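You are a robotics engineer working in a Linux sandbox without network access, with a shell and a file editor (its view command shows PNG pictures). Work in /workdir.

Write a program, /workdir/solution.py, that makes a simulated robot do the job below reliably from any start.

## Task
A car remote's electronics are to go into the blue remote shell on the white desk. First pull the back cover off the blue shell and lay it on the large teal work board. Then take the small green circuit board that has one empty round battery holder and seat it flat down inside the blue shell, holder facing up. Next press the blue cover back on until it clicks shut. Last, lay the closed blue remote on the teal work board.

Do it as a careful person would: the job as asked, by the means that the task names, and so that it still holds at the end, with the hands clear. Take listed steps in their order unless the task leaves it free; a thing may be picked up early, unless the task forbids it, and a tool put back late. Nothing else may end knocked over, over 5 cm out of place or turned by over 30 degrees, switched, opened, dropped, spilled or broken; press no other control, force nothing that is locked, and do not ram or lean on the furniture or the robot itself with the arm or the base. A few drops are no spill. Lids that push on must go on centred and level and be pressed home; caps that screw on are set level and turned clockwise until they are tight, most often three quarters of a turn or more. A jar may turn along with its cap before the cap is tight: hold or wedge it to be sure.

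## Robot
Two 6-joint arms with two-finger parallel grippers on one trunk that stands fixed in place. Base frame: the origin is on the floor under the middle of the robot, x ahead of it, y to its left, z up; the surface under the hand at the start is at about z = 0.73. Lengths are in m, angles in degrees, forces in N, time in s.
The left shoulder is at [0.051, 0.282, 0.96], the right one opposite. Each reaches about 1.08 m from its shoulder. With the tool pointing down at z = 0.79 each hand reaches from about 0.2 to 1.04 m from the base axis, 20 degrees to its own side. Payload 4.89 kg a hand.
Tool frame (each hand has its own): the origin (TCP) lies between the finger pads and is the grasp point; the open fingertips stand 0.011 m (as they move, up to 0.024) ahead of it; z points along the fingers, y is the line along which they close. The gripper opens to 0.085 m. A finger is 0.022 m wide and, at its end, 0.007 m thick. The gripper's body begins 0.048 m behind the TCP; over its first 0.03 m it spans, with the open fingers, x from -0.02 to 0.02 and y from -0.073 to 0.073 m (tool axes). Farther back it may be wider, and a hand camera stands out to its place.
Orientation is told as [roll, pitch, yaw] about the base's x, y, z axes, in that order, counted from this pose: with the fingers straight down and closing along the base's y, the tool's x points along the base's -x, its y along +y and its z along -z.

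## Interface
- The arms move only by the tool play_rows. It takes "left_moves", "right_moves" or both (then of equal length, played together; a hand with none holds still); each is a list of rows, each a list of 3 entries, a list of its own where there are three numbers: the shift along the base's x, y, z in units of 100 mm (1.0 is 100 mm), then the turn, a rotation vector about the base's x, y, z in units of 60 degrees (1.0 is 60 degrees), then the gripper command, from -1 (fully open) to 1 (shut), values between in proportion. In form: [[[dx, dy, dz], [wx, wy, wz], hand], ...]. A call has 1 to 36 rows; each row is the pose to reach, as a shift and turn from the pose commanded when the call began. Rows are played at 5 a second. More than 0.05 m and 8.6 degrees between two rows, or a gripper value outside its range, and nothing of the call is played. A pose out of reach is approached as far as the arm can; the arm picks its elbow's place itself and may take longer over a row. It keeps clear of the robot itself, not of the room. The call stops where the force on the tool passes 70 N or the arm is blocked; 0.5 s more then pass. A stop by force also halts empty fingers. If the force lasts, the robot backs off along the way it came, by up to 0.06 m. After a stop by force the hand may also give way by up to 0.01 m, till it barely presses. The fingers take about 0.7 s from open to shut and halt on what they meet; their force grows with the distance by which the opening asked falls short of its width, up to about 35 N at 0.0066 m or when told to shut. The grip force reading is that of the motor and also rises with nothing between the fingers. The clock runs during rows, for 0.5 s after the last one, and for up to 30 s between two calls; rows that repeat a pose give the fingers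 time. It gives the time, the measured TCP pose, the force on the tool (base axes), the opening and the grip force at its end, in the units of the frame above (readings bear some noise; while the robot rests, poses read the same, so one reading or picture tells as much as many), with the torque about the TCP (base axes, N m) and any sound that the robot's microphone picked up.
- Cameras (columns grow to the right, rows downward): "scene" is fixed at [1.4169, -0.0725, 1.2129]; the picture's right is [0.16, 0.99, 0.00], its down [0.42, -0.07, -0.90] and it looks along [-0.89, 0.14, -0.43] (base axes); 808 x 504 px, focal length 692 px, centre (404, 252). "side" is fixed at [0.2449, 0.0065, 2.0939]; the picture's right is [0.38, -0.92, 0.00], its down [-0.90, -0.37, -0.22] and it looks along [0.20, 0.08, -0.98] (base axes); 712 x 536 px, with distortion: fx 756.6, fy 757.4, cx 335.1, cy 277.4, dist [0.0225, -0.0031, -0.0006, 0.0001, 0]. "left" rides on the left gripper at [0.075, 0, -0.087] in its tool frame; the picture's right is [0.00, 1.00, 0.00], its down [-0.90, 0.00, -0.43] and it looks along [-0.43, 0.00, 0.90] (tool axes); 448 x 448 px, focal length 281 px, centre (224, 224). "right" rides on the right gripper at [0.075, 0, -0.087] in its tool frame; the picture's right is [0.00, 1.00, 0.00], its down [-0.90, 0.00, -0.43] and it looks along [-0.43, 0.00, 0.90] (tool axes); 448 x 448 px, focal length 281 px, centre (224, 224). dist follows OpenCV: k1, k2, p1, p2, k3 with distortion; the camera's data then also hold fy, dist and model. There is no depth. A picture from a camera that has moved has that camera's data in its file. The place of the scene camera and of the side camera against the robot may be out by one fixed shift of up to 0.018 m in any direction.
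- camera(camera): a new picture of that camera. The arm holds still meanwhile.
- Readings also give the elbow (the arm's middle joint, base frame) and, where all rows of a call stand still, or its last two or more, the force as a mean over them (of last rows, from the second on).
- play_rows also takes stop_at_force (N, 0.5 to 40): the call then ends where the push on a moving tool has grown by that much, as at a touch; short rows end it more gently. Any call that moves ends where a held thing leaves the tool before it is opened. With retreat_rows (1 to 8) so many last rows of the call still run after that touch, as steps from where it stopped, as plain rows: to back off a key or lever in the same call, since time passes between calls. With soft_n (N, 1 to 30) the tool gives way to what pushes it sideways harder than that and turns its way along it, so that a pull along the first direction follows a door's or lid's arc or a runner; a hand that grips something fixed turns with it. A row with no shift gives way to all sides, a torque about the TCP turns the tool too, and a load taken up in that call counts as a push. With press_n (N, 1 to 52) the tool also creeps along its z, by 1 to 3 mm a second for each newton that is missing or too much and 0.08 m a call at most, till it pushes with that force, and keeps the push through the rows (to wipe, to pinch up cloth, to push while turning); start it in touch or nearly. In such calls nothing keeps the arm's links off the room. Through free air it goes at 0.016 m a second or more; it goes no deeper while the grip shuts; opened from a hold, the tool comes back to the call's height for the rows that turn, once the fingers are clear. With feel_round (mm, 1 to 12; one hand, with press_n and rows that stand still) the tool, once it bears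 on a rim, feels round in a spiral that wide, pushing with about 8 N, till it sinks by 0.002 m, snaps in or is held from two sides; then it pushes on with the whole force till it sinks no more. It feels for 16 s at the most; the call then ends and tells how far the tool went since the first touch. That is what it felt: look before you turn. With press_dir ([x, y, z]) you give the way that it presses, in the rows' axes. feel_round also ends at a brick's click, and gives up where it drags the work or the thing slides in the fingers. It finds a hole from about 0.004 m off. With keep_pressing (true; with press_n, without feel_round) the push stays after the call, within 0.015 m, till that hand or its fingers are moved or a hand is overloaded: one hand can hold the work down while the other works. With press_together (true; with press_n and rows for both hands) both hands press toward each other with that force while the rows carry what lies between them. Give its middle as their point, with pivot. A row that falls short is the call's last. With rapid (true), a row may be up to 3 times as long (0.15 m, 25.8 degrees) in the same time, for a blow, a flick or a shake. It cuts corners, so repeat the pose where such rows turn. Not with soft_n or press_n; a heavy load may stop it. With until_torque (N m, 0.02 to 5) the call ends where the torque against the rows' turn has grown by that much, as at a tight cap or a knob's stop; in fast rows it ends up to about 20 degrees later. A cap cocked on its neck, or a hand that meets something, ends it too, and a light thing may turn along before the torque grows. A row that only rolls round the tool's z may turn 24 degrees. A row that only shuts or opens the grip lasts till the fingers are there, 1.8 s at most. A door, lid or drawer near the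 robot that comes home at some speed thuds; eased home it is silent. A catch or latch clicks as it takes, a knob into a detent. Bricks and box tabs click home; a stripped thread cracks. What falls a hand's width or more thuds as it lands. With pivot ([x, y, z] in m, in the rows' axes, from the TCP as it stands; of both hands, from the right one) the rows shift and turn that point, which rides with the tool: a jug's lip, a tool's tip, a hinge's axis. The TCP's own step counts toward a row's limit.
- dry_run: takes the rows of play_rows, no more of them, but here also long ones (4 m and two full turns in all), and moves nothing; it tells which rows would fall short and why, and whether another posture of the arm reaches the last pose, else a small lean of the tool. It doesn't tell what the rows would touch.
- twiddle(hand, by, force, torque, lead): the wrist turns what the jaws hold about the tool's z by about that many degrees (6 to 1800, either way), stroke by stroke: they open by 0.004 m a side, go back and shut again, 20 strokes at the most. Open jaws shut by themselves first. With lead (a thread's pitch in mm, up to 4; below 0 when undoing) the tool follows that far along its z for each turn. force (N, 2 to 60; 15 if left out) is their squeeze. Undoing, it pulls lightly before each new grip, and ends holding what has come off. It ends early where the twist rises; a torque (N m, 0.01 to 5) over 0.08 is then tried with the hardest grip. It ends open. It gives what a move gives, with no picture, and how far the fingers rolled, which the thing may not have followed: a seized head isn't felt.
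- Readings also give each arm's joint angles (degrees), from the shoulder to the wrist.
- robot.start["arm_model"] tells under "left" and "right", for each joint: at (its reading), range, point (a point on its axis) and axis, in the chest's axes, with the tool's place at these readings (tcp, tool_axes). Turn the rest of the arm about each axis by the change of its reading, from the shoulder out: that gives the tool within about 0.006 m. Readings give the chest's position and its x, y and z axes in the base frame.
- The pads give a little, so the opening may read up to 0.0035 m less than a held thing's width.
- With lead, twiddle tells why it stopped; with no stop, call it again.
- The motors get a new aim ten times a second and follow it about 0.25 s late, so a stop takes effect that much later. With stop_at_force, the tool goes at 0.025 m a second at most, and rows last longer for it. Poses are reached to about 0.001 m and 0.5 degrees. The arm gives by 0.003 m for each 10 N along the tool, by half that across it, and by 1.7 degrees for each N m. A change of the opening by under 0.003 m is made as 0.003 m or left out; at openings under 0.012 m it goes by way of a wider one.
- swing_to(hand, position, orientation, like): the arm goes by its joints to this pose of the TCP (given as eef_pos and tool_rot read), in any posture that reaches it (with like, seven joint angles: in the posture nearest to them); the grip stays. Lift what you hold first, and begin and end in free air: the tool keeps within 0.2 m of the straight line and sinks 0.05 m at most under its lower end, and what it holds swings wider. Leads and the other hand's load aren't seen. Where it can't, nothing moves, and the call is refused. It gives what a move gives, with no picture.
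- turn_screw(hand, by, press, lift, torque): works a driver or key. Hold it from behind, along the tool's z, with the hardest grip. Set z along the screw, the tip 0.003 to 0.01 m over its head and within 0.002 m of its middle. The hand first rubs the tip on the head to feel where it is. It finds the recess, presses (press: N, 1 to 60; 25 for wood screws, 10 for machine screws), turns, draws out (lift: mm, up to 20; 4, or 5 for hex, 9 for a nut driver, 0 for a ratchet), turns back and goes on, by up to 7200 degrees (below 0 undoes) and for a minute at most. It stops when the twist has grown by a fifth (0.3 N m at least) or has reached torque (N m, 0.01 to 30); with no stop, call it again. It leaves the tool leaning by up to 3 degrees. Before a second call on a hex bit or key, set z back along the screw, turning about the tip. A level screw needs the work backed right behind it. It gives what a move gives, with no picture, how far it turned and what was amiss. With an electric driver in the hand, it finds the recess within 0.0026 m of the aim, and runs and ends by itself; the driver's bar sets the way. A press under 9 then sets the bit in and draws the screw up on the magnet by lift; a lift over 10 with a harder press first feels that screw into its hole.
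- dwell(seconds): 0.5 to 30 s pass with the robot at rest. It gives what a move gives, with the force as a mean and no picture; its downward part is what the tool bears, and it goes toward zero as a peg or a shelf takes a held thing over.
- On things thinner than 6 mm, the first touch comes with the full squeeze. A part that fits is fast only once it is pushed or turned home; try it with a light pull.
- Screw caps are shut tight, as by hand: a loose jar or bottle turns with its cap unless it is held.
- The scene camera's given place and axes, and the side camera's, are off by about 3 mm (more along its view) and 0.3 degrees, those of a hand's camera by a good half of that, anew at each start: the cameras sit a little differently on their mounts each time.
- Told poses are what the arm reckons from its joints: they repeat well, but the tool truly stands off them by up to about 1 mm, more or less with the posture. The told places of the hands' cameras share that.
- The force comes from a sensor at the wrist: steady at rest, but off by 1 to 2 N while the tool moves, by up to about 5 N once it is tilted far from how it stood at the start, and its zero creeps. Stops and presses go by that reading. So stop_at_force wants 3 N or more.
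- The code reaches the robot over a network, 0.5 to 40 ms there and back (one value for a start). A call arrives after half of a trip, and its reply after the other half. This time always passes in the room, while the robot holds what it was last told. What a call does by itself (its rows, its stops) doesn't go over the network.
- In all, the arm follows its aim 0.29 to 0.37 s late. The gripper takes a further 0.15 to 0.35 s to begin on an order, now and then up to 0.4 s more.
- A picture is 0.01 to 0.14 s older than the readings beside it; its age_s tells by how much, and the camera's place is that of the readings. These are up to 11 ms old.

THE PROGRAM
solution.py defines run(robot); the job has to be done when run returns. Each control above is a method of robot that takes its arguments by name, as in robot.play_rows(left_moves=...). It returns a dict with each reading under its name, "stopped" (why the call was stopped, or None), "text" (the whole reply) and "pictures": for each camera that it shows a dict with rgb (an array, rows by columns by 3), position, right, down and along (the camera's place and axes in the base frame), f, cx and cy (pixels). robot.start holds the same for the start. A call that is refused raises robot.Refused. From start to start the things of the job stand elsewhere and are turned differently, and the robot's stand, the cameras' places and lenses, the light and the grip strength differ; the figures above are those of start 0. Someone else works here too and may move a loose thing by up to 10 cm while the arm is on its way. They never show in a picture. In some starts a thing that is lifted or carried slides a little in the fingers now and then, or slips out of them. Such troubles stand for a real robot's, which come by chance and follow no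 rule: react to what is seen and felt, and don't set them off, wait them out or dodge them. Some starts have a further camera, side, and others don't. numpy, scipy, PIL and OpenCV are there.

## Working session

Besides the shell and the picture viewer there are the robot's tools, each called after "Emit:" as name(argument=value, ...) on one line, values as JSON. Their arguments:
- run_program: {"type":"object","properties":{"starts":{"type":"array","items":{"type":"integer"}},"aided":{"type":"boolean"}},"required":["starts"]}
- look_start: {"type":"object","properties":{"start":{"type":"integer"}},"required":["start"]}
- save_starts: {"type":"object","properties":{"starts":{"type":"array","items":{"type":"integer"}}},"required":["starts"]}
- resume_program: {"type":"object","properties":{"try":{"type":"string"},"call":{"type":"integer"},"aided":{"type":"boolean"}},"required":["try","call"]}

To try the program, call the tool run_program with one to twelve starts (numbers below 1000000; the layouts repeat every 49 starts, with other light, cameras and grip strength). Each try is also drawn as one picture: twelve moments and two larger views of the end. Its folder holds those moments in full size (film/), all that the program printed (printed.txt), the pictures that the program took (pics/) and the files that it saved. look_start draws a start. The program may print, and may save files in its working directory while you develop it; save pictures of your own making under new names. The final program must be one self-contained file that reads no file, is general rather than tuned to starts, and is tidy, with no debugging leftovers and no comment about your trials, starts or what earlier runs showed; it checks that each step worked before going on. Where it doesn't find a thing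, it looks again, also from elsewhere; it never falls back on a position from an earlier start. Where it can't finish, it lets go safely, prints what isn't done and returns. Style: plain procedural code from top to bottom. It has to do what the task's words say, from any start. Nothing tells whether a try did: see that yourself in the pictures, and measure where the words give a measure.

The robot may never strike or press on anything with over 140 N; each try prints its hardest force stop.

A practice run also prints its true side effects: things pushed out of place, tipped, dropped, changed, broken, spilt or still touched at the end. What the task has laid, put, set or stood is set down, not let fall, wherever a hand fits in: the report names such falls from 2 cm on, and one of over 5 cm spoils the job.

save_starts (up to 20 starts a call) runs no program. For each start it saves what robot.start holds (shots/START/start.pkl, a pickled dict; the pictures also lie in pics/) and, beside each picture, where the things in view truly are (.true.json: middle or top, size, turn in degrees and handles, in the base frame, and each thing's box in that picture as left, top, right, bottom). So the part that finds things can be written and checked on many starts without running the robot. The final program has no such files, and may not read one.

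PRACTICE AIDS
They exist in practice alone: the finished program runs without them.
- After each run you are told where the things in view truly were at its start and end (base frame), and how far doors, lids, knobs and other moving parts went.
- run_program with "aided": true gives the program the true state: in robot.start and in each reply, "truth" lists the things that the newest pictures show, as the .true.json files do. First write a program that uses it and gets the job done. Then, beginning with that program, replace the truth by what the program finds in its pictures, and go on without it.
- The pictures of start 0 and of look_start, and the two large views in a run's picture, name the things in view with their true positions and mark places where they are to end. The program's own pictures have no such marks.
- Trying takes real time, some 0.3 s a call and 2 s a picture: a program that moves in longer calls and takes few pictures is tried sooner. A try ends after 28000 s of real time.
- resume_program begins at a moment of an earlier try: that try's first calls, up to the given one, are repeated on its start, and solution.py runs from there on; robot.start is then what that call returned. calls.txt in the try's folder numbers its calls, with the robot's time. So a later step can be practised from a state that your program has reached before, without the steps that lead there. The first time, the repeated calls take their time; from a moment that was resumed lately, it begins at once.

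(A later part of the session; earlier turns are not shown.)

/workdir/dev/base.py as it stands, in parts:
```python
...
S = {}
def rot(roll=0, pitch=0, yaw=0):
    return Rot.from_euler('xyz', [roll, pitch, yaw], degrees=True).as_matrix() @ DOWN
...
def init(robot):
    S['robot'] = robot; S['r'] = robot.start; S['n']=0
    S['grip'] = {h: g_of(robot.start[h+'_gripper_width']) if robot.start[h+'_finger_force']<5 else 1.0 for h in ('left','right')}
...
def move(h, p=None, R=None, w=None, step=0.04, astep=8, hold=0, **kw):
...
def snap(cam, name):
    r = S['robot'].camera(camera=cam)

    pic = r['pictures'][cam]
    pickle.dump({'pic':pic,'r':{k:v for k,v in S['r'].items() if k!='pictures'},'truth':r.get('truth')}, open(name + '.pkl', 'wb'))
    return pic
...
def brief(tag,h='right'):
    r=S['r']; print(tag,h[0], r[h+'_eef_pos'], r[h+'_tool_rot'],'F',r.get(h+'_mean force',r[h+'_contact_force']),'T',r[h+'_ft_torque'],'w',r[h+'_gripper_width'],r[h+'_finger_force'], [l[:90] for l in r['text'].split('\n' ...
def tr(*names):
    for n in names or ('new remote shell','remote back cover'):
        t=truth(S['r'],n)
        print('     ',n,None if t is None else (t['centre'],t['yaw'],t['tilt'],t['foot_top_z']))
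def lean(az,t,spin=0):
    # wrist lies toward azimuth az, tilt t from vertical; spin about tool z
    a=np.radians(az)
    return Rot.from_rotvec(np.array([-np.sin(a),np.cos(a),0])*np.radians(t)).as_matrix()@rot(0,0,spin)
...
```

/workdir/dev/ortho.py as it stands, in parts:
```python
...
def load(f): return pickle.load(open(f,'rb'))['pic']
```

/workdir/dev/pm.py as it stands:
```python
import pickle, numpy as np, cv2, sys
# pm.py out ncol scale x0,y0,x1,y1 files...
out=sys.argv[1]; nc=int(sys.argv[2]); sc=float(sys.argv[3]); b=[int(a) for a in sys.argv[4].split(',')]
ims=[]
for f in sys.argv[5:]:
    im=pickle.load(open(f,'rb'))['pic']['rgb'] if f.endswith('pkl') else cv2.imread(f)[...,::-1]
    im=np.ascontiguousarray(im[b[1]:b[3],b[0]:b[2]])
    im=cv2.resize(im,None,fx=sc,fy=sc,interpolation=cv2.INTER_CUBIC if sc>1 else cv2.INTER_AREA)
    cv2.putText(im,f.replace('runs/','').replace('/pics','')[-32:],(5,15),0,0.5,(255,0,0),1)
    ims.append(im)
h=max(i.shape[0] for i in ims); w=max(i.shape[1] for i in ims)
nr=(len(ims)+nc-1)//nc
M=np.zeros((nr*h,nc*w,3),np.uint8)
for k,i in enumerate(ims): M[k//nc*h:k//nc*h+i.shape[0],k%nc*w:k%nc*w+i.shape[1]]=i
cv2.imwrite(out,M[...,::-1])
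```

Emit:
run_program(starts=[0], aided=true)

```text
start 0: the program ran to its end; ended at 39 s after 31 calls; force stops 0; side effects: new shell/cap is still touched; open bag is still touched; picture: runs/009_start0/film.png
truly, at the start (base frame, m): new remote shell middle [0.587, -0.09, 0.735], turned -180.0 degrees; work board middle [0.619, 0.252, 0.736], turned -112.0 degrees; grey remote's circuit board middle [0.697, -0.081, 0.732], turned 37.0 degrees; blue remote's front shell top [0.58, -0.09, 0.736], turned -180.0 degrees; small plastic bag middle [0.563, 0.215, 0.744]; small plastic bag middle [0.558, 0.298, 0.744]; open plastic bag middle [0.55, 0.405, 0.789]; bag of spare parts middle [0.75, 0.378, 0.772]; signal tester button middle [0.686, -0.275, 0.755], slid to -0.0 (shut 0.0, open 0.002); coin cell middle [0.542, -0.315, 0.736], turned -90.0 degrees; signal tester middle [0.68, -0.275, 0.741], turned -90.0 degrees; coin cell middle [0.539, -0.345, 0.736], turned -90.0 degrees; cell tester button middle [0.671, -0.365, 0.755], slid to -0.0 (shut 0.0, open 0.002); cell tray middle [0.54, -0.345, 0.733], turned 90.0 degrees; plastic job tag middle [0.682, -0.18, 0.731], turned -94.0 degrees; remote back cover middle [0.58, -0.09, 0.742], turned -180.0 degrees
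truly, at the end (base frame, m): new remote shell middle [0.572, -0.075, 0.796], turned -90.0 degrees; work board middle [0.626, 0.243, 0.736], turned -113.0 degrees; grey remote's circuit board middle [0.697, -0.081, 0.732], turned 37.0 degrees; blue remote's front shell top [0.572, -0.081, 0.797], turned -90.0 degrees; remote back cover middle [0.572, -0.081, 0.803], turned -90.0 degrees; grey remote cell clip middle [0.702, -0.077, 0.732], slid to -0.0 (shut 0.0, open 0.003); plastic job tag middle [0.682, -0.18, 0.731], turned -94.0 degrees; plastic job tag middle [0.729, -0.168, 0.731], turned -87.0 degrees; small plastic bag middle [0.568, 0.208, 0.744]; signal tester button middle [0.686, -0.275, 0.755], slid to -0.0 (shut 0.0, open 0.002); signal tester middle [0.68, -0.275, 0.741], turned -90.0 degrees; coin cell middle [0.542, -0.315, 0.736], turned -90.0 degrees; coin cell middle [0.539, -0.345, 0.736], turned -90.0 degrees; cell tray middle [0.54, -0.345, 0.733], turned 90.0 degrees; coin cell middle [0.542, -0.375, 0.736], turned -90.0 degrees; cell tester button middle [0.671, -0.365, 0.755], slid to -0.0 (shut 0.0, open 0.002)
truly, parts that move: signal tester button slides from 0 (shut) to 2 (open) mm: -0 at the start, -0 to -0 on the way, -0 at the end; cell tester button slides from 0 (shut) to 2 (open) mm: -0 at the start, -0 to -0 on the way, -0 at the end; grey remote cell clip slides from 0 (shut) to 3 (open) mm: -0 at the start, -0 to -0 on the way, -0 at the end
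1, 89.7] F [0.16, 0.25, -0.42] T [-0.04, 0.02, 0.0] w 0.0396 35.2 ['hardest press of base, trunk or arm so far: 65 N', 'stops so far: 2']
pull l [0.5763, -0.0029, 0.8254] [-4.6, 79.5, 85.4] F [-4.08, 3.07, -0.13] T [-0.11, -0.14, 0.57] w 0.0 27.5 ['hardest press of base, trunk or arm so far: 65 N', 'stops so far: 2']
      new remote shell ([0.572, -0.075, 0.79], -90.0, 0, [0.786, 0.794])
      remote back cover ([0.572, -0.081, 0.798], -90.0, 0, [0.794, 0.801])
pull r [0.5717, -0.0899, 0.8185] [0.2, 0.1, 89.7] F [-0.32, 0.04, -0.96] T [0.01, -0.04, 0.02] w 0.0396 34.9 ['hardest press of base, trunk or arm so far: 65 N', 'stops so far: 2']
pull l [0.5763, -0.0029, 0.8254] [-4.6, 79.5, 85.4] F [-4.08, 3.04, -0.13] T [-0.13, -0.12, 0.54] w 0.0 27.7 ['hardest press of base, trunk or arm so far: 65 N', 'stops so far: 2']
      new remote shell ([0.572, -0.075, 0.791], -90.0, 0, [0.787, 0.795])
      remote back cover ([0.572, -0.081, 0.799], -90.0, 0, [0.795, 0.802])
pull r [0.5717, -0.0898, 0.8205] [0.2, 0.1, 89.7] F [0.15, -0.12, -0.56] T [-0.01, 0.03, 0.01] w 0.0396 35.2 ['hardest press of base, trunk or arm so far: 65 N', 'stops so far: 2']
pull l [0.5763, -0.0029, 0.8254] [-4.6, 79.5, 85.4] F [-4.07, 3.06, -0.11] T [-0.14, -0.13, 0.57] w 0.0 27.6 ['hardest press of base, trunk or arm so far: 65 N', 'stops so far: 2']
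      new remote shell ([0.572, -0.075, 0.793], -90.0, 0, [0.789, 0.797])
      remote back cover ([0.572, -0.081, 0.8], -90.0, 0, [0.797, 0.804])
pull r [0.5717, -0.0898, 0.8213] [0.2, 0.1, 89.7] F [0.65, -0.57, -0.07] T [0.07, 0.08, 0.01] w 0.0396 35.1 ['hardest press of base, trunk or arm so far: 65 N', 'stops so far: 2']
pull l [0.5763, -0.0029, 0.8254] [-4.6, 79.5, 85.4] F [-4.0, 3.01, -0.1] T [-0.17, -0.12, 0.53] w 0.0 27.8 ['hardest press of base, trunk or arm so far: 65 N', 'stops so far: 2']
      new remote shell ([0.572, -0.075, 0.794], -90.0, 0, [0.789, 0.798])
      remote back cover ([0.572, -0.081, 0.801], -90.0, 0, [0.798, 0.805])
pull r [0.5719, -0.0898, 0.8231] [0.2, 0.1, 89.7] F [0.02, 0.02, -0.14] T [0.0, 0.06, -0.01] w 0.0396 34.6 ['hardest press of base, trunk or arm so far: 65 N', 'stops so far: 2']
pull l [0.5763, -0.0029, 0.8254] [-4.6, 79.5, 85.4] F [-4.05, 3.11, -0.16] T [-0.14, -0.12, 0.51] w 0.0 27.3 ['hardest press of base, trunk or arm so far: 65 N', 'stops so far: 2']
      new remote shell ([0.572, -0.075, 0.796], -90.0, 0, [0.791, 0.8])
      remote back cover ([0.572, -0.081, 0.803], -90.0, 0, [0.8, 0.807])
```

```bash
cd /workdir; d=$(ls -d runs/* | tail -1); cut -c1-300 $d/printed.txt | head -52; python3 dev/pm.py dev/v.png 3 1.3 0,0,448,448 $d/h?.pkl
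```

```text
grip r [0.5715, -0.0899, 0.7624] [0.0, 0.0, 0.0] F [-0.59, 0.56, 1.25] T [-0.07, -0.12, 0.02] w 0.0396 34.8 []
up r [0.5719, -0.0899, 0.8022] [0.2, 0.1, 89.7] F [0.55, -0.24, -0.26] T [0.01, 0.09, 0.01] w 0.0396 35.0 []
      new remote shell ([0.572, -0.075, 0.775], -90.0, 0, [0.77, 0.779])
      remote back cover ([0.572, -0.081, 0.782], -90.0, 0, [0.779, 0.786])
every row is in reach
pre l [0.572, 0.0346, 0.8493] [0.7, 80.0, 90.5] F [-4.74, 2.36, 1.53] T [0.0, -0.12, 0.61] w 0.0605 0.0 []
[1.4, 46.0, 0.0, 117.5, 170.1, 10.0, 96.9]
pre l [0.5735, 0.0112, 0.8149] [-0.5, 79.7, 89.5] F [-6.24, 2.62, -10.56] T [-0.14, -0.12, 0.63] w 0.0605 0.0 ['the left forearm leant on something, up to 60 N', 'hardest press of base, trunk or arm so far: 39 N', 'stops so far: 1', 'stopped in row 4 (left hand): the arm was blocked (forearm on some
in l [0.5763, -0.0029, 0.8255] [-4.6, 79.5, 85.4] F [-4.2, 3.0, 0.0] T [-0.11, -0.12, 0.55] w 0.0605 0.0 ['the left forearm leant on something, up to 66 N', 'hardest press of base, trunk or arm so far: 65 N', 'stops so far: 2', 'stopped in row 4 (left hand): the arm was blocked (forearm on something
[5.6, 55.2, 0.0, 110.9, 194.0, 11.9, 117.6]
grip l [0.5763, -0.0029, 0.8254] [-4.6, 79.5, 85.4] F [-4.16, 3.0, -0.14] T [-0.14, -0.12, 0.51] w 0.0 27.6 ['hardest press of base, trunk or arm so far: 65 N', 'stops so far: 2']
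grip r [0.5719, -0.0899, 0.8023] [0.2, 0.1, 89.7] F [-0.07, 0.32, -0.82] T [-0.05, 0.02, 0.03] w 0.0396 34.3 ['hardest press of base, trunk or arm so far: 65 N', 'stops so far: 2']
      new remote shell ([0.572, -0.075, 0.775], -90.0, 0, [0.77, 0.779])
      remote back cover ([0.572, -0.081, 0.782], -90.0, 0, [0.779, 0.786])
pull r [0.5718, -0.0901, 0.804] [0.2, 0.1, 89.7] F [0.1, 0.16, -0.63] T [-0.01, 0.02, 0.04] w 0.0396 34.8 ['hardest press of base, trunk or arm so far: 65 N', 'stops so far: 2']
pull l [0.5763, -0.0029, 0.8254] [-4.6, 79.5, 85.4] F [-4.14, 2.95, -0.18] T [-0.09, -0.13, 0.56] w 0.0 28.0 ['hardest press of base, trunk or arm so far: 65 N', 'stops so far: 2']
      new remote shell ([0.572, -0.075, 0.776], -90.0, 0, [0.772, 0.781])
      remote back cover ([0.572, -0.081, 0.784], -90.0, 0, [0.78, 0.788])
pull r [0.572, -0.0901, 0.8049] [0.2, 0.1, 89.7] F [0.67, 0.43, 0.08] T [-0.05, 0.08, 0.03] w 0.0396 34.7 ['hardest press of base, trunk or arm so far: 65 N', 'stops so far: 2']
pull l [0.5763, -0.0029, 0.8254] [-4.6, 79.5, 85.4] F [-4.13, 2.99, -0.18] T [-0.14, -0.12, 0.52] w 0.0 27.5 ['hardest press of base, trunk or arm so far: 65 N', 'stops so far: 2']
      new remote shell ([0.572, -0.075, 0.777], -90.0, 0, [0.773, 0.781])
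      remote back cover ([0.572, -0.081, 0.785], -90.0, 0, [0.781, 0.788])
pull r [0.5717, -0.0901, 0.8068] [0.2, 0.1, 89.7] F [0.01, 0.49, 0.24] T [-0.08, 0.0, 0.0] w 0.0396 34.8 ['hardest press of base, trunk or arm so far: 65 N', 'stops so far: 2']
pull l [0.5763, -0.0029, 0.8254] [-4.6, 79.5, 85.4] F [-4.11, 2.99, -0.13] T [-0.12, -0.13, 0.54] w 0.0 27.4 ['hardest press of base, trunk or arm so far: 65 N', 'stops so far: 2']
      new remote shell ([0.572, -0.075, 0.779], -90.0, 0, [0.775, 0.783])
      remote back cover ([0.572, -0.081, 0.787], -90.0, 0, [0.783, 0.79])
pull r [0.572, -0.09, 0.8086] [0.2, 0.1, 89.7] F [0.37, -0.25, -0.58] T [0.05, 0.03, 0.01] w 0.0396 35.2 ['hardest press of base, trunk or arm so far: 65 N', 'stops so far: 2']
pull l [0.5763, -0.0029, 0.8254] [-4.6, 79.5, 85.4] F [-4.11, 3.0, -0.13] T [-0.13, -0.13, 0.54] w 0.0 27.7 ['hardest press of base, trunk or arm so far: 65 N', 'stops so far: 2']
      new remote shell ([0.572, -0.075, 0.781], -90.0, 0, [0.777, 0.785])
      remote back cover ([0.572, -0.081, 0.788], -90.0, 0, [0.785, 0.792])
pull r [0.5719, -0.0899, 0.8095] [0.2, 0.1, 89.7] F [1.15, -0.3, -0.13] T [0.04, 0.16, -0.01] w 0.0396 34.4 ['hardest press of base, trunk or arm so far: 65 N', 'stops so far: 2']
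pull l [0.5763, -0.0029, 0.8254] [-4.6, 79.5, 85.4] F [-4.09, 3.03, -0.1] T [-0.13, -0.13, 0.54] w 0.0 26.9 ['hardest press of base, trunk or arm so far: 65 N', 'stops so far: 2']
      new remote shell ([0.572, -0.075, 0.782], -90.0, 0, [0.777, 0.786])
      remote back cover ([0.572, -0.081, 0.789], -90.0, 0, [0.786, 0.793])
pull r [0.5718, -0.09, 0.811] [0.2, 0.1, 89.7] F [0.39, 0.16, -0.47] T [-0.03, 0.0, 0.02] w 0.0396 34.9 ['hardest press of base, trunk or arm so far: 65 N', 'stops so far: 2']
pull l [0.5763, -0.0029, 0.8254] [-4.6, 79.5, 85.4] F [-4.08, 3.04, -0.15] T [-0.11, -0.13, 0.56] w 0.0 27.4 ['hardest press of base, trunk or arm so far: 65 N', 'stops so far: 2']
      new remote shell ([0.572, -0.075, 0.784], -90.0, 0, [0.779, 0.788])
      remote back cover ([0.572, -0.081, 0.791], -90.0, 0, [0.788, 0.795])
pull r [0.5719, -0.0899, 0.8131] [0.2, 0.1, 89.7] F [0.39, 0.45, -0.1] T [-0.13, 0.06, -0.01] w 0.0396 34.6 ['hardest press of base, trunk or arm so far: 65 N', 'stops so far: 2']
pull l [0.5763, -0.0029, 0.8254] [-4.6, 79.5, 85.4] F [-4.04, 3.04, -0.16] T [-0.12, -0.12, 0.54] w 0.0 27.7 ['hardest press of base, trunk or arm so far: 65 N', 'stops so far: 2']
      new remote shell ([0.572, -0.075, 0.785], -90.0, 0, [0.781, 0.79])
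      remote back cover ([0.572, -0.081, 0.793], -90.0, 0, [0.79, 0.797])
pull r [0.5718, -0.09, 0.8141] [0.2, 0.1, 89.7] F [0.87, -0.26, -0.22] T [0.01, 0.15, 0.0] w 0.0396 35.1 ['hardest press of base, trunk or arm so far: 65 N', 'stops so far: 2']
pull l [0.5763, -0.0029, 0.8254] [-4.6, 79.5, 85.4] F [-4.03, 3.05, -0.13] T [-0.14, -0.12, 0.49] w 0.0 27.2 ['hardest press of base, trunk or arm so far: 65 N', 'stops so far: 2']
      new remote shell ([0.572, -0.075, 0.786], -90.0, 0, [0.782, 0.791])
      remote back cover ([0.572, -0.081, 0.794], -90.0, 0, [0.79, 0.798])
pull r [0.5717, -0.09, 0.816] [0.2, 0.1, 89.7] F [0.12, -0.05, 0.16] T [0.02, 0.02, 0.02] w 0.0396 35.0 ['hardest press of base, trunk or arm so far: 65 N', 'stops so far: 2']
pull l [0.5763, -0.0029, 0.8254] [-4.6, 79.5, 85.4] F [-4.05, 3.05, -0.16] T [-0.11, -0.13, 0.54] w 0.0 27.6 ['hardest press of base, trunk or arm so far: 65 N', 'stops so far: 2']
      new remote shell ([0.572, -0.075, 0.788], -90.0, 0, [0.784, 0.792])
      remote back cover ([0.572, -0.081, 0.796], -90.0, 0, [0.792, 0.799])
pull r [0.5718, -0.0899, 0.8176] [0.2, 0.1, 89.7] F [0.16, 0.25, -0.42] T [-0.04, 0.02, 0.0] w 0.0396 35.2 ['hardest press of base, trunk or arm so far: 65 N', 'stops so far: 2']
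pull l [0.5763, -0.0029, 0.8254] [-4.6, 79.5, 85.4] F [-4.08, 3.07, -0.13] T [-0.11, -0.14, 0.57] w 0.0 27.5 ['hardest press of base, trunk or arm so far: 65 N', 'stops so far: 2']
```

View /workdir/dev/v.png

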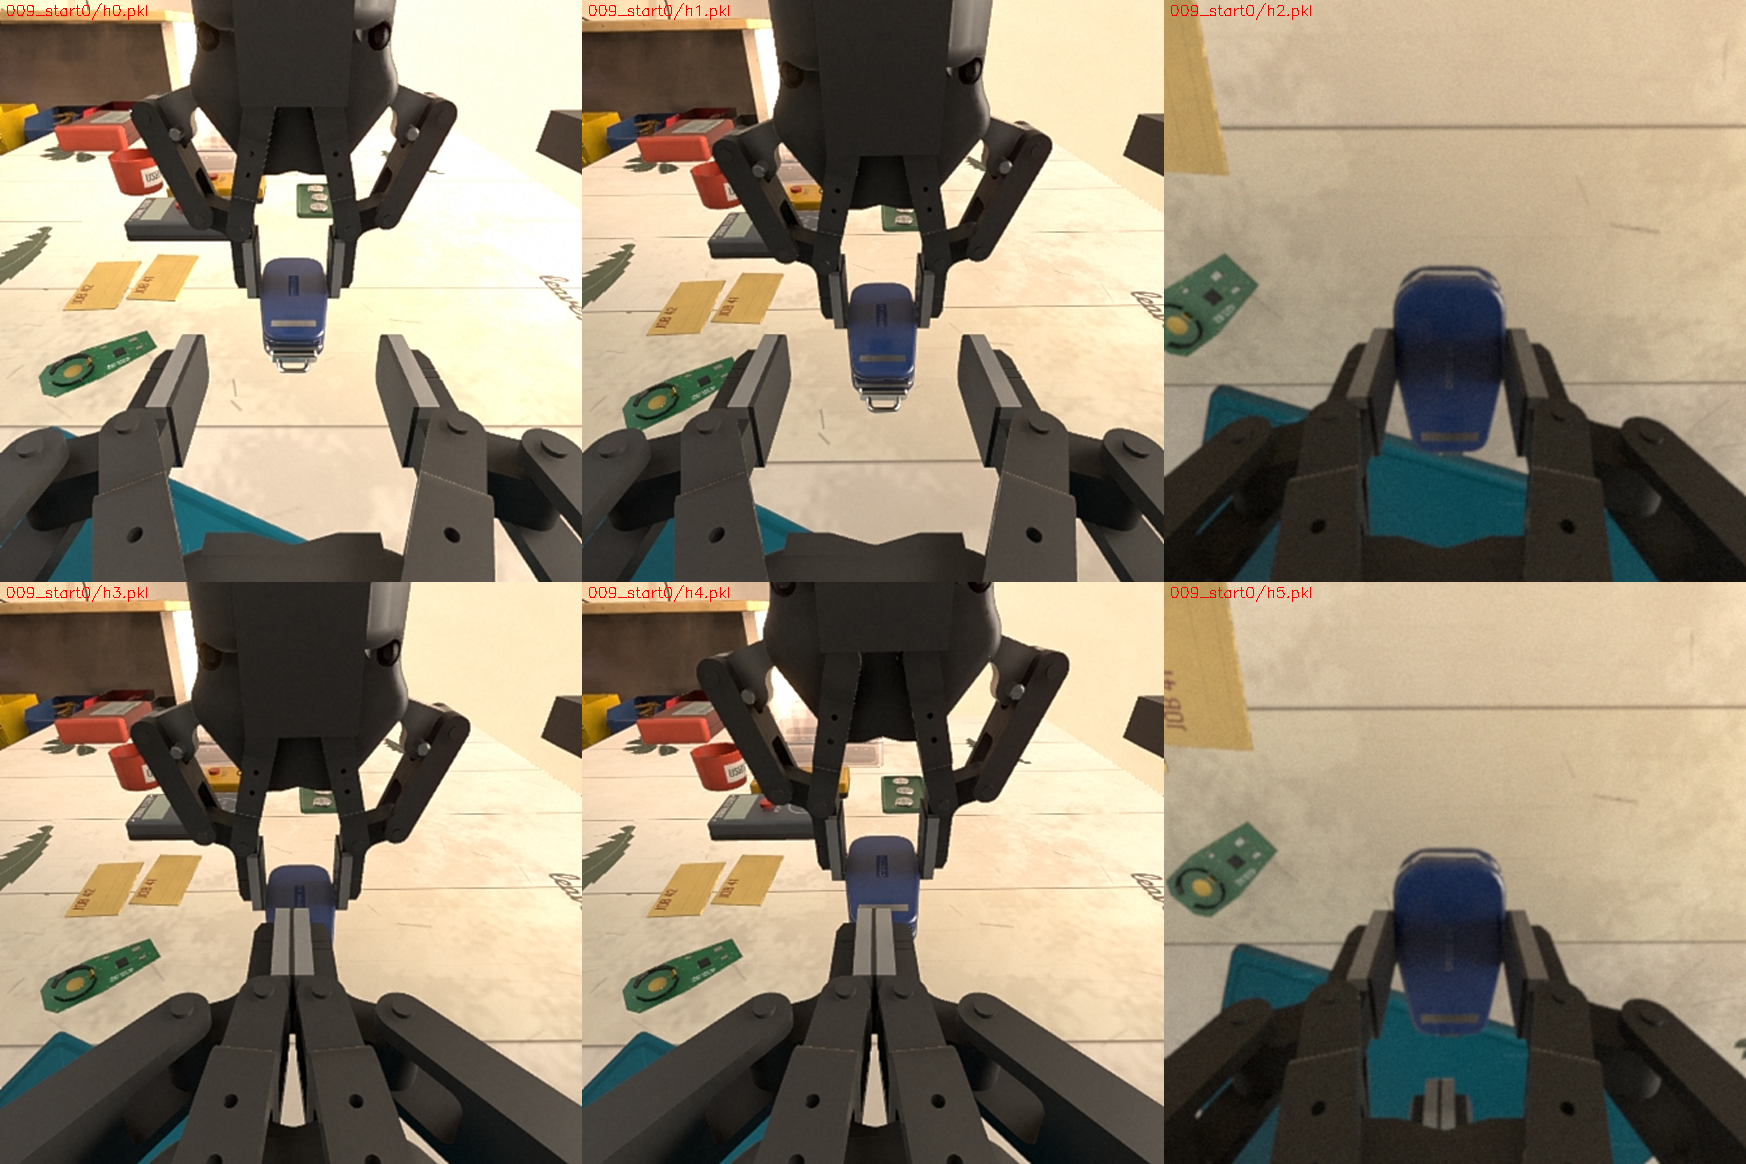

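```bash
cd /workdir; cat > dev/kin.py <<'E'
import numpy as np, pickle
from scipy.spatial.transform import Rotation as Rot
import sys; sys.path.insert(0,'/workdir/dev')
from base import rot, lean
st=pickle.load(open('/workdir/shots/0/start.pkl','rb'))
J=[0,1,3,4,5,6]
def fk(h,q):
    m=st['arm_model'][h]; R=np.eye(3); t=np.array([0,0,0.96]); pts=[];axs=[]
    for k,j in enumerate(J):
        p=R@m['point'][j]+t; a=R@m['axis'][j]; pts.append(p); axs.append(a)
        Q=Rot.from_rotvec(a*np.radians(q[k]-m['at'][j])).as_matrix()
        R=Q@R; t=Q@(t-p)+p
    return R@m['tcp']+t, R@np.array(m['tool_axes']).T, np.array(pts), np.array(axs)
def ik(h,p,R,q):
    q=np.array(q,float)
    for i in range(30):
        p0,R0,pts,axs=fk(h,q)
        e=np.r_[p-p0,Rot.from_matrix(R@R0.T).as_rotvec()]
        if np.abs(e).max()<1e-4: break
        Jm=np.vstack([np.cross(axs,p0-pts).T,axs.T])
        q+=np.degrees(np.linalg.solve(Jm.T@Jm+1e-5*np.eye(6),Jm.T@e)).clip(-15,15)
    return q,np.abs(e).max()
def follow(h,p,R,q=None):
    if q is None: q=np.array(st['arm_model'][h]['at'])[J]
    p0,R0,_,_=fk(h,q); rv=Rot.from_matrix(R@R0.T).as_rotvec()
    for s in np.linspace(0.05,1,20):
        q,e=ik(h,p0+(p-p0)*s,Rot.from_rotvec(rv*s).as_matrix()@R0,q)
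    return q,e
if __name__=='__main__':
    np.set_printoptions(precision=3,suppress=True,linewidth=200)
    for c in ([0.53,-0.14],[0.58,-0.09],[0.63,-0.04],[0.63,-0.14],[0.53,-0.04]):
      print(c)
      for az in (60,90,120,135,150):
        for t in (45,60,75):
            R=lean(az,t,az); tip=np.array([*c,0.77])
            q,e=follow('left',tip-0.022*R[:,2]-0.011*R[:,0],R)
            _,_,pts,_=fk('left',q)
            print('  ',az,t,q.round(0),'%.3f'%e,pts[3],pts[4],pts[5])
E
python3 dev/kin.py
```

```text
[0.53, -0.14]
   60 45 [ 23.  47.  90. 131.  45.  81.] 0.000 [0.587 0.184 0.96 ] [0.536 0.068 0.96 ] [ 0.592 -0.033  0.878]
   60 60 [ 20.  51.  90. 124.  31.  71.] 0.000 [0.601 0.215 0.921] [0.557 0.096 0.921] [ 0.604 -0.012  0.843]
   60 75 [ 18.  56.  86. 104.  19.  51.] 0.000 [0.623 0.229 0.889] [0.584 0.108 0.889] [ 0.611 -0.     0.802]
   90 45 [ 25.  46. 106. 175.  50. 123.] 0.000 [0.5   0.208 0.91 ] [0.446 0.093 0.91 ] [ 0.53  -0.016  0.878]
   90 60 [ 21.  54. 107. 193.  36. 128.] 0.000 [0.497 0.243 0.84 ] [0.451 0.125 0.84 ] [0.53  0.008 0.843]
   90 75 [ 19.  66. 101. 217.  24. 143.] 0.000 [0.511 0.259 0.751] [0.47  0.139 0.751] [0.53  0.021 0.802]
   120 45 [ 32.  47. 112. 201.  71. 159.] 0.000 [0.437 0.176 0.883] [0.369 0.068 0.883] [ 0.468 -0.033  0.878]
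   120 60 [ 30.  57. 113. 225.  64. 164.] 0.000 [0.428 0.201 0.809] [0.365 0.09  0.809] [ 0.456 -0.012  0.843]
   120 75 [ 28.  67. 107. 247.  60. 171.] 0.000 [0.435 0.209 0.732] [0.375 0.098 0.732] [ 0.449 -0.     0.802]
   135 45 [ 37.  48. 112. 205.  85. 175.] 0.000 [0.413 0.142 0.879] [0.336 0.041 0.879] [ 0.443 -0.052  0.878]
   135 60 [ 37.  57. 112. 229.  83. 176.] 0.000 [0.4   0.158 0.806] [0.324 0.056 0.806] [ 0.426 -0.036  0.843]
   135 75 [ 36.  68. 107. 250.  82. 178.] 0.000 [0.402 0.16  0.731] [0.327 0.058 0.731] [ 0.416 -0.026  0.802]
   150 45 [ 43.  48. 110. 202.  99. 189.] 0.000 [0.396 0.099 0.879] [0.309 0.006 0.879] [ 0.423 -0.078  0.878]
   150 60 [ 44.  58. 109. 226. 102. 187.] 0.000 [0.378 0.104 0.807] [0.29  0.013 0.807] [ 0.402 -0.066  0.843]
   150 75 [ 45.  68. 104. 246. 104. 184.] 0.000 [0.377 0.098 0.731] [0.288 0.008 0.731] [ 0.39  -0.059  0.802]
[0.58, -0.09]
   60 45 [ 18.  48.  87. 123.  46.  73.] 0.000 [0.624 0.229 0.969] [0.584 0.109 0.969] [0.642 0.017 0.878]
   60 60 [ 15.  52.  85. 113.  33.  62.] 0.000 [0.642 0.259 0.934] [0.609 0.136 0.934] [0.654 0.038 0.843]
   60 75 [13. 58. 79. 89. 23. 40.] 0.000 [0.672 0.272 0.902] [0.643 0.148 0.902] [0.661 0.05  0.802]
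   90 45 [ 19.  45. 105. 168.  48. 115.] 0.000 [0.53  0.255 0.919] [0.49  0.135 0.919] [0.58  0.034 0.878]
   90 60 [ 15.  53. 106. 182.  33. 118.] 0.000 [0.524 0.29  0.852] [0.492 0.168 0.852] [0.58  0.058 0.843]
   90 75 [ 12.  64. 101. 204.  19. 130.] 0.000 [0.531 0.309 0.765] [0.504 0.185 0.765] [0.58  0.071 0.802]
   120 45 [ 25.  47. 112. 198.  66. 153.] 0.000 [0.465 0.226 0.886] [0.412 0.111 0.886] [0.518 0.017 0.878]
   120 60 [ 22.  56. 113. 223.  58. 159.] 0.000 [0.456 0.253 0.812] [0.408 0.135 0.812] [0.506 0.038 0.843]
   120 75 [ 20.  67. 107. 245.  52. 168.] 0.000 [0.464 0.264 0.733] [0.42  0.145 0.733] [0.499 0.05  0.802]
   135 45 [ 30.  47. 113. 204.  79. 169.] 0.000 [0.443 0.194 0.88 ] [0.38  0.083 0.88 ] [ 0.493 -0.002  0.878]
   135 60 [ 28.  57. 113. 229.  76. 172.] 0.000 [0.43  0.212 0.807] [0.369 0.1   0.807] [0.476 0.014 0.843]
   135 75 [ 28.  68. 108. 250.  73. 175.] 0.000 [0.433 0.218 0.732] [0.374 0.105 0.731] [0.466 0.024 0.802]
   150 45 [ 35.  48. 111. 204.  94. 184.] 0.000 [0.427 0.152 0.878] [0.354 0.048 0.878] [ 0.473 -0.028  0.878]
   150 60 [ 36.  57. 111. 228.  95. 183.] 0.000 [0.411 0.16  0.806] [0.336 0.056 0.806] [ 0.452 -0.016  0.843]
   150 75 [ 36.  68. 106. 248.  96. 182.] 0.000 [0.41  0.157 0.731] [0.336 0.054 0.731] [ 0.44  -0.009  0.802]
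[0.63, -0.04]
   60 45 [ 13.  50.  81. 115.  47.  67.] 0.000 [0.662 0.274 0.977] [0.634 0.15  0.977] [0.692 0.067 0.878]
   60 60 [ 10.  54.  78. 102.  36.  54.] 0.000 [0.685 0.303 0.944] [0.662 0.178 0.944] [0.704 0.088 0.843]
   60 75 [ 8. 61. 70. 77. 26. 33.] 0.000 [0.719 0.317 0.909] [0.701 0.192 0.909] [0.711 0.1   0.802]
   90 45 [ 13.  46. 101. 160.  46. 108.] 0.000 [0.563 0.3   0.928] [0.535 0.176 0.928] [0.63  0.084 0.878]
   90 60 [  9.  52. 103. 170.  31. 108.] 0.000 [0.555 0.335 0.866] [0.535 0.209 0.866] [0.63  0.108 0.843]
   90 75 [  7.  62. 100. 185.  16. 114.] 0.000 [0.554 0.355 0.788] [0.539 0.229 0.788] [0.63  0.121 0.802]
   120 45 [ 18.  47. 111. 194.  62. 147.] 0.000 [0.495 0.274 0.89 ] [0.456 0.153 0.89 ] [0.568 0.067 0.878]
   120 60 [ 15.  56. 111. 218.  52. 153.] 0.000 [0.484 0.302 0.815] [0.452 0.179 0.815] [0.556 0.088 0.843]
   120 75 [ 13.  67. 105. 241.  45. 164.] 0.000 [0.493 0.315 0.735] [0.465 0.191 0.735] [0.549 0.1   0.802]
   135 45 [ 22.  47. 112. 202.  74. 164.] 0.000 [0.473 0.243 0.881] [0.425 0.125 0.881] [0.543 0.048 0.878]
   135 60 [ 21.  57. 113. 227.  69. 167.] 0.000 [0.459 0.263 0.808] [0.414 0.144 0.808] [0.526 0.064 0.843]
   135 75 [ 19.  68. 107. 248.  65. 173.] 0.000 [0.463 0.272 0.732] [0.421 0.152 0.732] [0.516 0.074 0.802]
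   150 45 [ 28.  48. 111. 204.  88. 178.] 0.000 [0.458 0.203 0.878] [0.399 0.09  0.878] [0.523 0.022 0.878]
   150 60 [ 28.  57. 111. 229.  88. 179.] 0.000 [0.442 0.213 0.806] [0.383 0.1   0.806] [0.502 0.034 0.843]
   150 75 [ 27.  68. 106. 249.  88. 179.] 0.000 [0.442 0.214 0.731] [0.384 0.101 0.731] [0.49  0.041 0.802]
[0.63, -0.14]
   60 45 [ 20.  55.  71. 118.  46.  77.] 0.000 [0.679 0.182 0.965] [0.635 0.063 0.965] [ 0.692 -0.033  0.878]
   60 60 [ 18.  59.  70. 109.  32.  66.] 0.000 [0.696 0.212 0.928] [0.658 0.091 0.928] [ 0.704 -0.012  0.843]
   60 75 [16. 65. 64. 86. 21. 46.] 0.000 [0.723 0.226 0.895] [0.688 0.103 0.895] [ 0.711 -0.     0.802]
   90 45 [ 21.  51.  91. 162.  49. 119.] 0.000 [0.589 0.207 0.915] [0.542 0.089 0.915] [ 0.63  -0.016  0.878]
   90 60 [ 18.  58.  92. 178.  35. 123.] 0.000 [0.585 0.242 0.845] [0.546 0.121 0.845] [0.63  0.008 0.843]
   90 75 [ 16.  69.  86. 201.  22. 138.] 0.000 [0.598 0.259 0.756] [0.563 0.137 0.756] [0.63  0.021 0.802]
   120 45 [ 27.  51. 100. 191.  67. 155.] 0.000 [0.522 0.176 0.885] [0.465 0.063 0.885] [ 0.568 -0.033  0.878]
   120 60 [ 25.  59. 100. 214.  60. 161.] 0.000 [0.514 0.202 0.811] [0.461 0.087 0.811] [ 0.556 -0.012  0.843]
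   120 75 [ 23.  69.  94. 235.  55. 169.] 0.000 [0.522 0.213 0.733] [0.472 0.096 0.733] [ 0.549 -0.     0.802]
   135 45 [ 32.  51. 100. 196.  81. 170.] 0.000 [0.498 0.143 0.879] [0.431 0.035 0.879] [ 0.543 -0.052  0.878]
   135 60 [ 31.  59. 101. 220.  78. 173.] 0.000 [0.485 0.161 0.807] [0.42  0.052 0.807] [ 0.526 -0.036  0.843]
   135 75 [ 30.  69.  96. 240.  75. 176.] 0.000 [0.488 0.166 0.731] [0.424 0.056 0.731] [ 0.516 -0.026  0.802]
   150 45 [ 36.  52.  99. 196.  95. 185.] 0.000 [0.48  0.102 0.879] [ 0.405 -0.001  0.878] [ 0.523 -0.078  0.878]
   150 60 [ 37.  60.  99. 219.  96. 183.] 0.000 [0.463 0.109 0.806] [0.387 0.007 0.806] [ 0.502 -0.066  0.843]
   150 75 [ 37.  70.  94. 238.  97. 182.] 0.000 [0.463 0.106 0.731] [0.386 0.005 0.731] [ 0.49  -0.059  0.802]
[0.53, -0.04]
   60 45 [ 15.  41. 100. 127.  47.  69.] 0.000 [0.567 0.276 0.974] [0.534 0.154 0.974] [0.592 0.067 0.878]
   60 60 [ 12.  46.  97. 115.  35.  56.] 0.000 [0.587 0.305 0.941] [0.561 0.18  0.941] [0.604 0.088 0.843]
   60 75 [10. 52. 91. 91. 25. 35.] 0.000 [0.62  0.319 0.907] [0.599 0.193 0.907] [0.611 0.1   0.802]
   90 45 [ 15.  40. 117. 172.  47. 111.] 0.000 [0.47  0.302 0.924] [0.437 0.18  0.924] [0.53  0.084 0.878]
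   90 60 [ 11.  48. 118. 184.  32. 111.] 0.000 [0.46  0.337 0.862] [0.437 0.212 0.862] [0.53  0.108 0.843]
   90 75 [  8.  60. 114. 202.  17. 119.] 0.000 [0.46  0.356 0.781] [0.442 0.23  0.781] [0.53  0.121 0.802]
   120 45 [ 22.  43. 124. 206.  64. 151.] 0.000 [0.406 0.276 0.887] [0.36  0.157 0.887] [0.468 0.067 0.878]
   120 60 [ 18.  55. 124. 231.  55. 156.] 0.000 [0.395 0.303 0.814] [0.355 0.182 0.813] [0.456 0.088 0.843]
   120 75 [ 16.  67. 118. 254.  48. 166.] 0.000 [0.402 0.315 0.734] [0.367 0.193 0.734] [0.449 0.1   0.802]
   135 45 [ 27.  44. 125. 213.  78. 167.] 0.000 [0.386 0.244 0.88 ] [0.328 0.131 0.88 ] [0.443 0.048 0.878]
   135 60 [ 26.  56. 125. 239.  73. 170.] 0.000 [0.372 0.263 0.807] [0.317 0.148 0.807] [0.426 0.064 0.843]
   135 75 [ 24.  68. 119. 260.  70. 174.] 0.000 [0.375 0.27  0.732] [0.323 0.154 0.732] [0.416 0.074 0.802]
   150 45 [ 34.  45. 123. 213.  93. 183.] 0.000 [0.373 0.202 0.878] [0.303 0.097 0.878] [0.423 0.022 0.878]
   150 60 [ 34.  56. 122. 238.  94. 182.] 0.000 [0.357 0.21  0.806] [0.286 0.105 0.806] [0.402 0.034 0.843]
   150 75 [ 34.  68. 117. 259.  94. 181.] 0.000 [0.357 0.209 0.731] [0.285 0.104 0.731] [0.39  0.041 0.802]
```

```bash
cd /workdir; cat dev/base.py > solution.py; cat >> solution.py <<'E'
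def run(robot):
    init(robot)
    az=55; u=np.array([np.cos(np.radians(az)),np.sin(np.radians(az)),0])
    move('right',[0.570,-0.09,0.80],rot(),w=0.055,hold=2)
    move('right',[0.570,-0.09,0.7625],rot(),w=0.055,step=0.01,hold=2)
    move('right',w=0.0,hold=6);brief('grip')
    move('right',[0.57,-0.09,0.7975],step=0.01)
    move('right',[0.57,-0.09,0.7975],rot(0,0,az),hold=2); brief('up'); tr()
    R=lean(az,72,az)
    corner=0.0223*R[:,2]+0.011*R[:,0]
    c=np.array([0.57,-0.09,0.765+0.0055])+u*0.005
    move('left',c-corner-0.09*R[:,2]+[0,0,0.08],R,w=0.06,hold=2); brief('pre','left'); print(S['r']['left_joint angles'])
    move('left',c-corner-0.07*R[:,2],R,w=0.06,hold=2); brief('pre','left')
    snap('left','h0')
    move('left',c-corner,R,step=0.01,hold=2); brief('in','left');print(S['r']['left_joint angles'])
    snap('left','h1'); snap('right','h2')
    move('left',w=0.0,hold=6);brief('grip','left');brief('grip'); tr()
    snap('left','h3');snap('scene','s0')
    for k in range(12):
        S['r']=robot.play_rows(right_moves=[[[0,0,0.015],[0,0,0],1]]*3); brief('pull');brief('pull','left'); tr()
    snap('left','h4'); snap('right','h5')
E
```

```text
(no output)
```

Emit:
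run_program(starts=[0], aided=true)

```text
start 0: the program ran to its end; ended at 35 s after 28 calls; force stops 0; side effects: work board is still touched; new shell is still touched; new shell/cap is still touched; picture: runs/010_start0/film.png
truly, at the start (base frame, m): new remote shell middle [0.587, -0.09, 0.735], turned -180.0 degrees; work board middle [0.619, 0.252, 0.736], turned -112.0 degrees; grey remote's circuit board middle [0.697, -0.081, 0.732], turned 37.0 degrees; blue remote's front shell top [0.58, -0.09, 0.736], turned -180.0 degrees; small plastic bag middle [0.563, 0.215, 0.744]; small plastic bag middle [0.558, 0.298, 0.744]; open plastic bag middle [0.55, 0.405, 0.789]; bag of spare parts middle [0.75, 0.378, 0.772]; signal tester button middle [0.686, -0.275, 0.755], slid to -0.0 (shut 0.0, open 0.002); coin cell middle [0.542, -0.315, 0.736], turned -90.0 degrees; signal tester middle [0.68, -0.275, 0.741], turned -90.0 degrees; coin cell middle [0.539, -0.345, 0.736], turned -90.0 degrees; cell tester button middle [0.671, -0.365, 0.755], slid to -0.0 (shut 0.0, open 0.002); cell tray middle [0.54, -0.345, 0.733], turned 90.0 degrees; plastic job tag middle [0.682, -0.18, 0.731], turned -94.0 degrees; remote back cover middle [0.58, -0.09, 0.742], turned -180.0 degrees
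truly, at the end (base frame, m): new remote shell middle [0.579, -0.076, 0.769], turned -125.0 degrees; work board middle [0.622, 0.25, 0.736], turned -111.0 degrees; grey remote's circuit board middle [0.697, -0.081, 0.732], turned 37.0 degrees; blue remote's front shell top [0.575, -0.081, 0.77], turned -125.0 degrees; remote back cover middle [0.576, -0.081, 0.794], turned -125.0 degrees; plastic job tag middle [0.682, -0.18, 0.731], turned -94.0 degrees; plastic job tag middle [0.729, -0.168, 0.731], turned -87.0 degrees; signal tester button middle [0.686, -0.275, 0.755], slid to -0.0 (shut 0.0, open 0.002); signal tester middle [0.68, -0.275, 0.741], turned -90.0 degrees; coin cell middle [0.542, -0.315, 0.736], turned -90.0 degrees; coin cell middle [0.539, -0.345, 0.736], turned -90.0 degrees; cell tray middle [0.54, -0.345, 0.733], turned 90.0 degrees; small plastic bag middle [0.563, 0.214, 0.744]; coin cell middle [0.542, -0.375, 0.736], turned -90.0 degrees; cell tester button middle [0.671, -0.365, 0.755], slid to -0.0 (shut 0.0, open 0.002); cell tester middle [0.665, -0.365, 0.742], turned -90.0 degrees
truly, parts that move: signal tester button slides from 0 (shut) to 2 (open) mm: -0 at the start, -0 to -0 on the way, -0 at the end; cell tester button slides from 0 (shut) to 2 (open) mm: -0 at the start, -0 to -0 on the way, -0 at the end
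.0658, 0.7708] [0.0, 72.5, 55.1] F [-3.7, 3.13, 15.62] T [-0.18, 0.03, 0.38] w 0.0392 34.4 []
      new remote shell ([0.58, -0.076, 0.773], -125.0, 1, [0.768, 0.778])
      remote back cover ([0.576, -0.082, 0.781], -125.0, 1, [0.777, 0.785])
pull r [0.5703, -0.0901, 0.8019] [0.0, 0.3, 54.8] F [1.42, 0.19, -17.49] T [-0.24, 0.06, 0.02] w 0.0396 34.7 []
pull l [0.588, -0.0662, 0.7713] [-0.1, 72.6, 55.0] F [-3.74, 2.6, 17.68] T [-0.26, 0.08, 0.37] w 0.0392 34.6 []
      new remote shell ([0.58, -0.076, 0.774], -125.0, 1, [0.769, 0.778])
      remote back cover ([0.576, -0.082, 0.781], -125.0, 1, [0.777, 0.785])
pull r [0.5702, -0.0893, 0.8095] [0.1, 0.0, 54.8] F [-0.07, 0.23, 0.26] T [0.01, -0.05, 0.01] w 0.0396 34.1 ['heard: pop']
pull l [0.5871, -0.0656, 0.7668] [0.3, 71.6, 55.4] F [-3.55, 2.0, 2.91] T [0.12, -0.27, 0.56] w 0.0392 34.7 ['heard: pop']
      new remote shell ([0.579, -0.076, 0.769], -125.0, 0, [0.764, 0.773])
      remote back cover ([0.576, -0.081, 0.789], -125.0, 0, [0.786, 0.793])
pull r [0.5701, -0.0894, 0.8105] [0.1, 0.0, 54.8] F [0.18, 1.29, 0.5] T [-0.21, 0.06, 0.02] w 0.0396 34.5 []
pull l [0.5873, -0.0654, 0.7668] [0.3, 71.6, 55.4] F [-3.55, 2.34, 3.11] T [0.23, -0.33, 0.63] w 0.0392 34.2 []
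      new remote shell ([0.58, -0.076, 0.769], -125.0, 0, [0.764, 0.773])
      remote back cover ([0.576, -0.081, 0.79], -125.0, 0, [0.786, 0.794])
pull r [0.57, -0.0891, 0.8126] [0.1, 0.0, 54.8] F [-0.08, 0.44, 0.12] T [-0.03, 0.03, 0.02] w 0.0396 35.1 []
pull l [0.5872, -0.0654, 0.7669] [0.3, 71.6, 55.5] F [-3.5, 2.48, 2.4] T [0.26, -0.35, 0.64] w 0.0392 34.9 []
      new remote shell ([0.579, -0.076, 0.769], -125.0, 0, [0.765, 0.773])
      remote back cover ([0.576, -0.081, 0.792], -125.0, 0, [0.788, 0.796])
pull r [0.5701, -0.0891, 0.8135] [0.1, 0.0, 54.8] F [-0.09, 0.52, 0.01] T [-0.04, -0.01, 0.02] w 0.0396 34.6 []
pull l [0.5873, -0.0654, 0.7668] [0.3, 71.6, 55.5] F [-3.88, 2.37, 2.68] T [0.04, -0.2, 0.47] w 0.0392 34.4 []
      new remote shell ([0.58, -0.076, 0.769], -125.0, 0, [0.764, 0.773])
      remote back cover ([0.576, -0.081, 0.793], -125.0, 0, [0.789, 0.797])
pull r [0.5699, -0.0893, 0.8146] [0.1, 0.0, 54.8] F [0.12, 1.18, 0.17] T [-0.16, 0.03, 0.02] w 0.0396 34.1 []
pull l [0.5872, -0.0654, 0.7669] [0.3, 71.6, 55.4] F [-3.61, 2.43, 2.92] T [0.26, -0.38, 0.61] w 0.0392 34.9 []
      new remote shell ([0.579, -0.076, 0.769], -125.0, 0, [0.765, 0.773])
      remote back cover ([0.576, -0.081, 0.794], -125.0, 0, [0.79, 0.798])
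```

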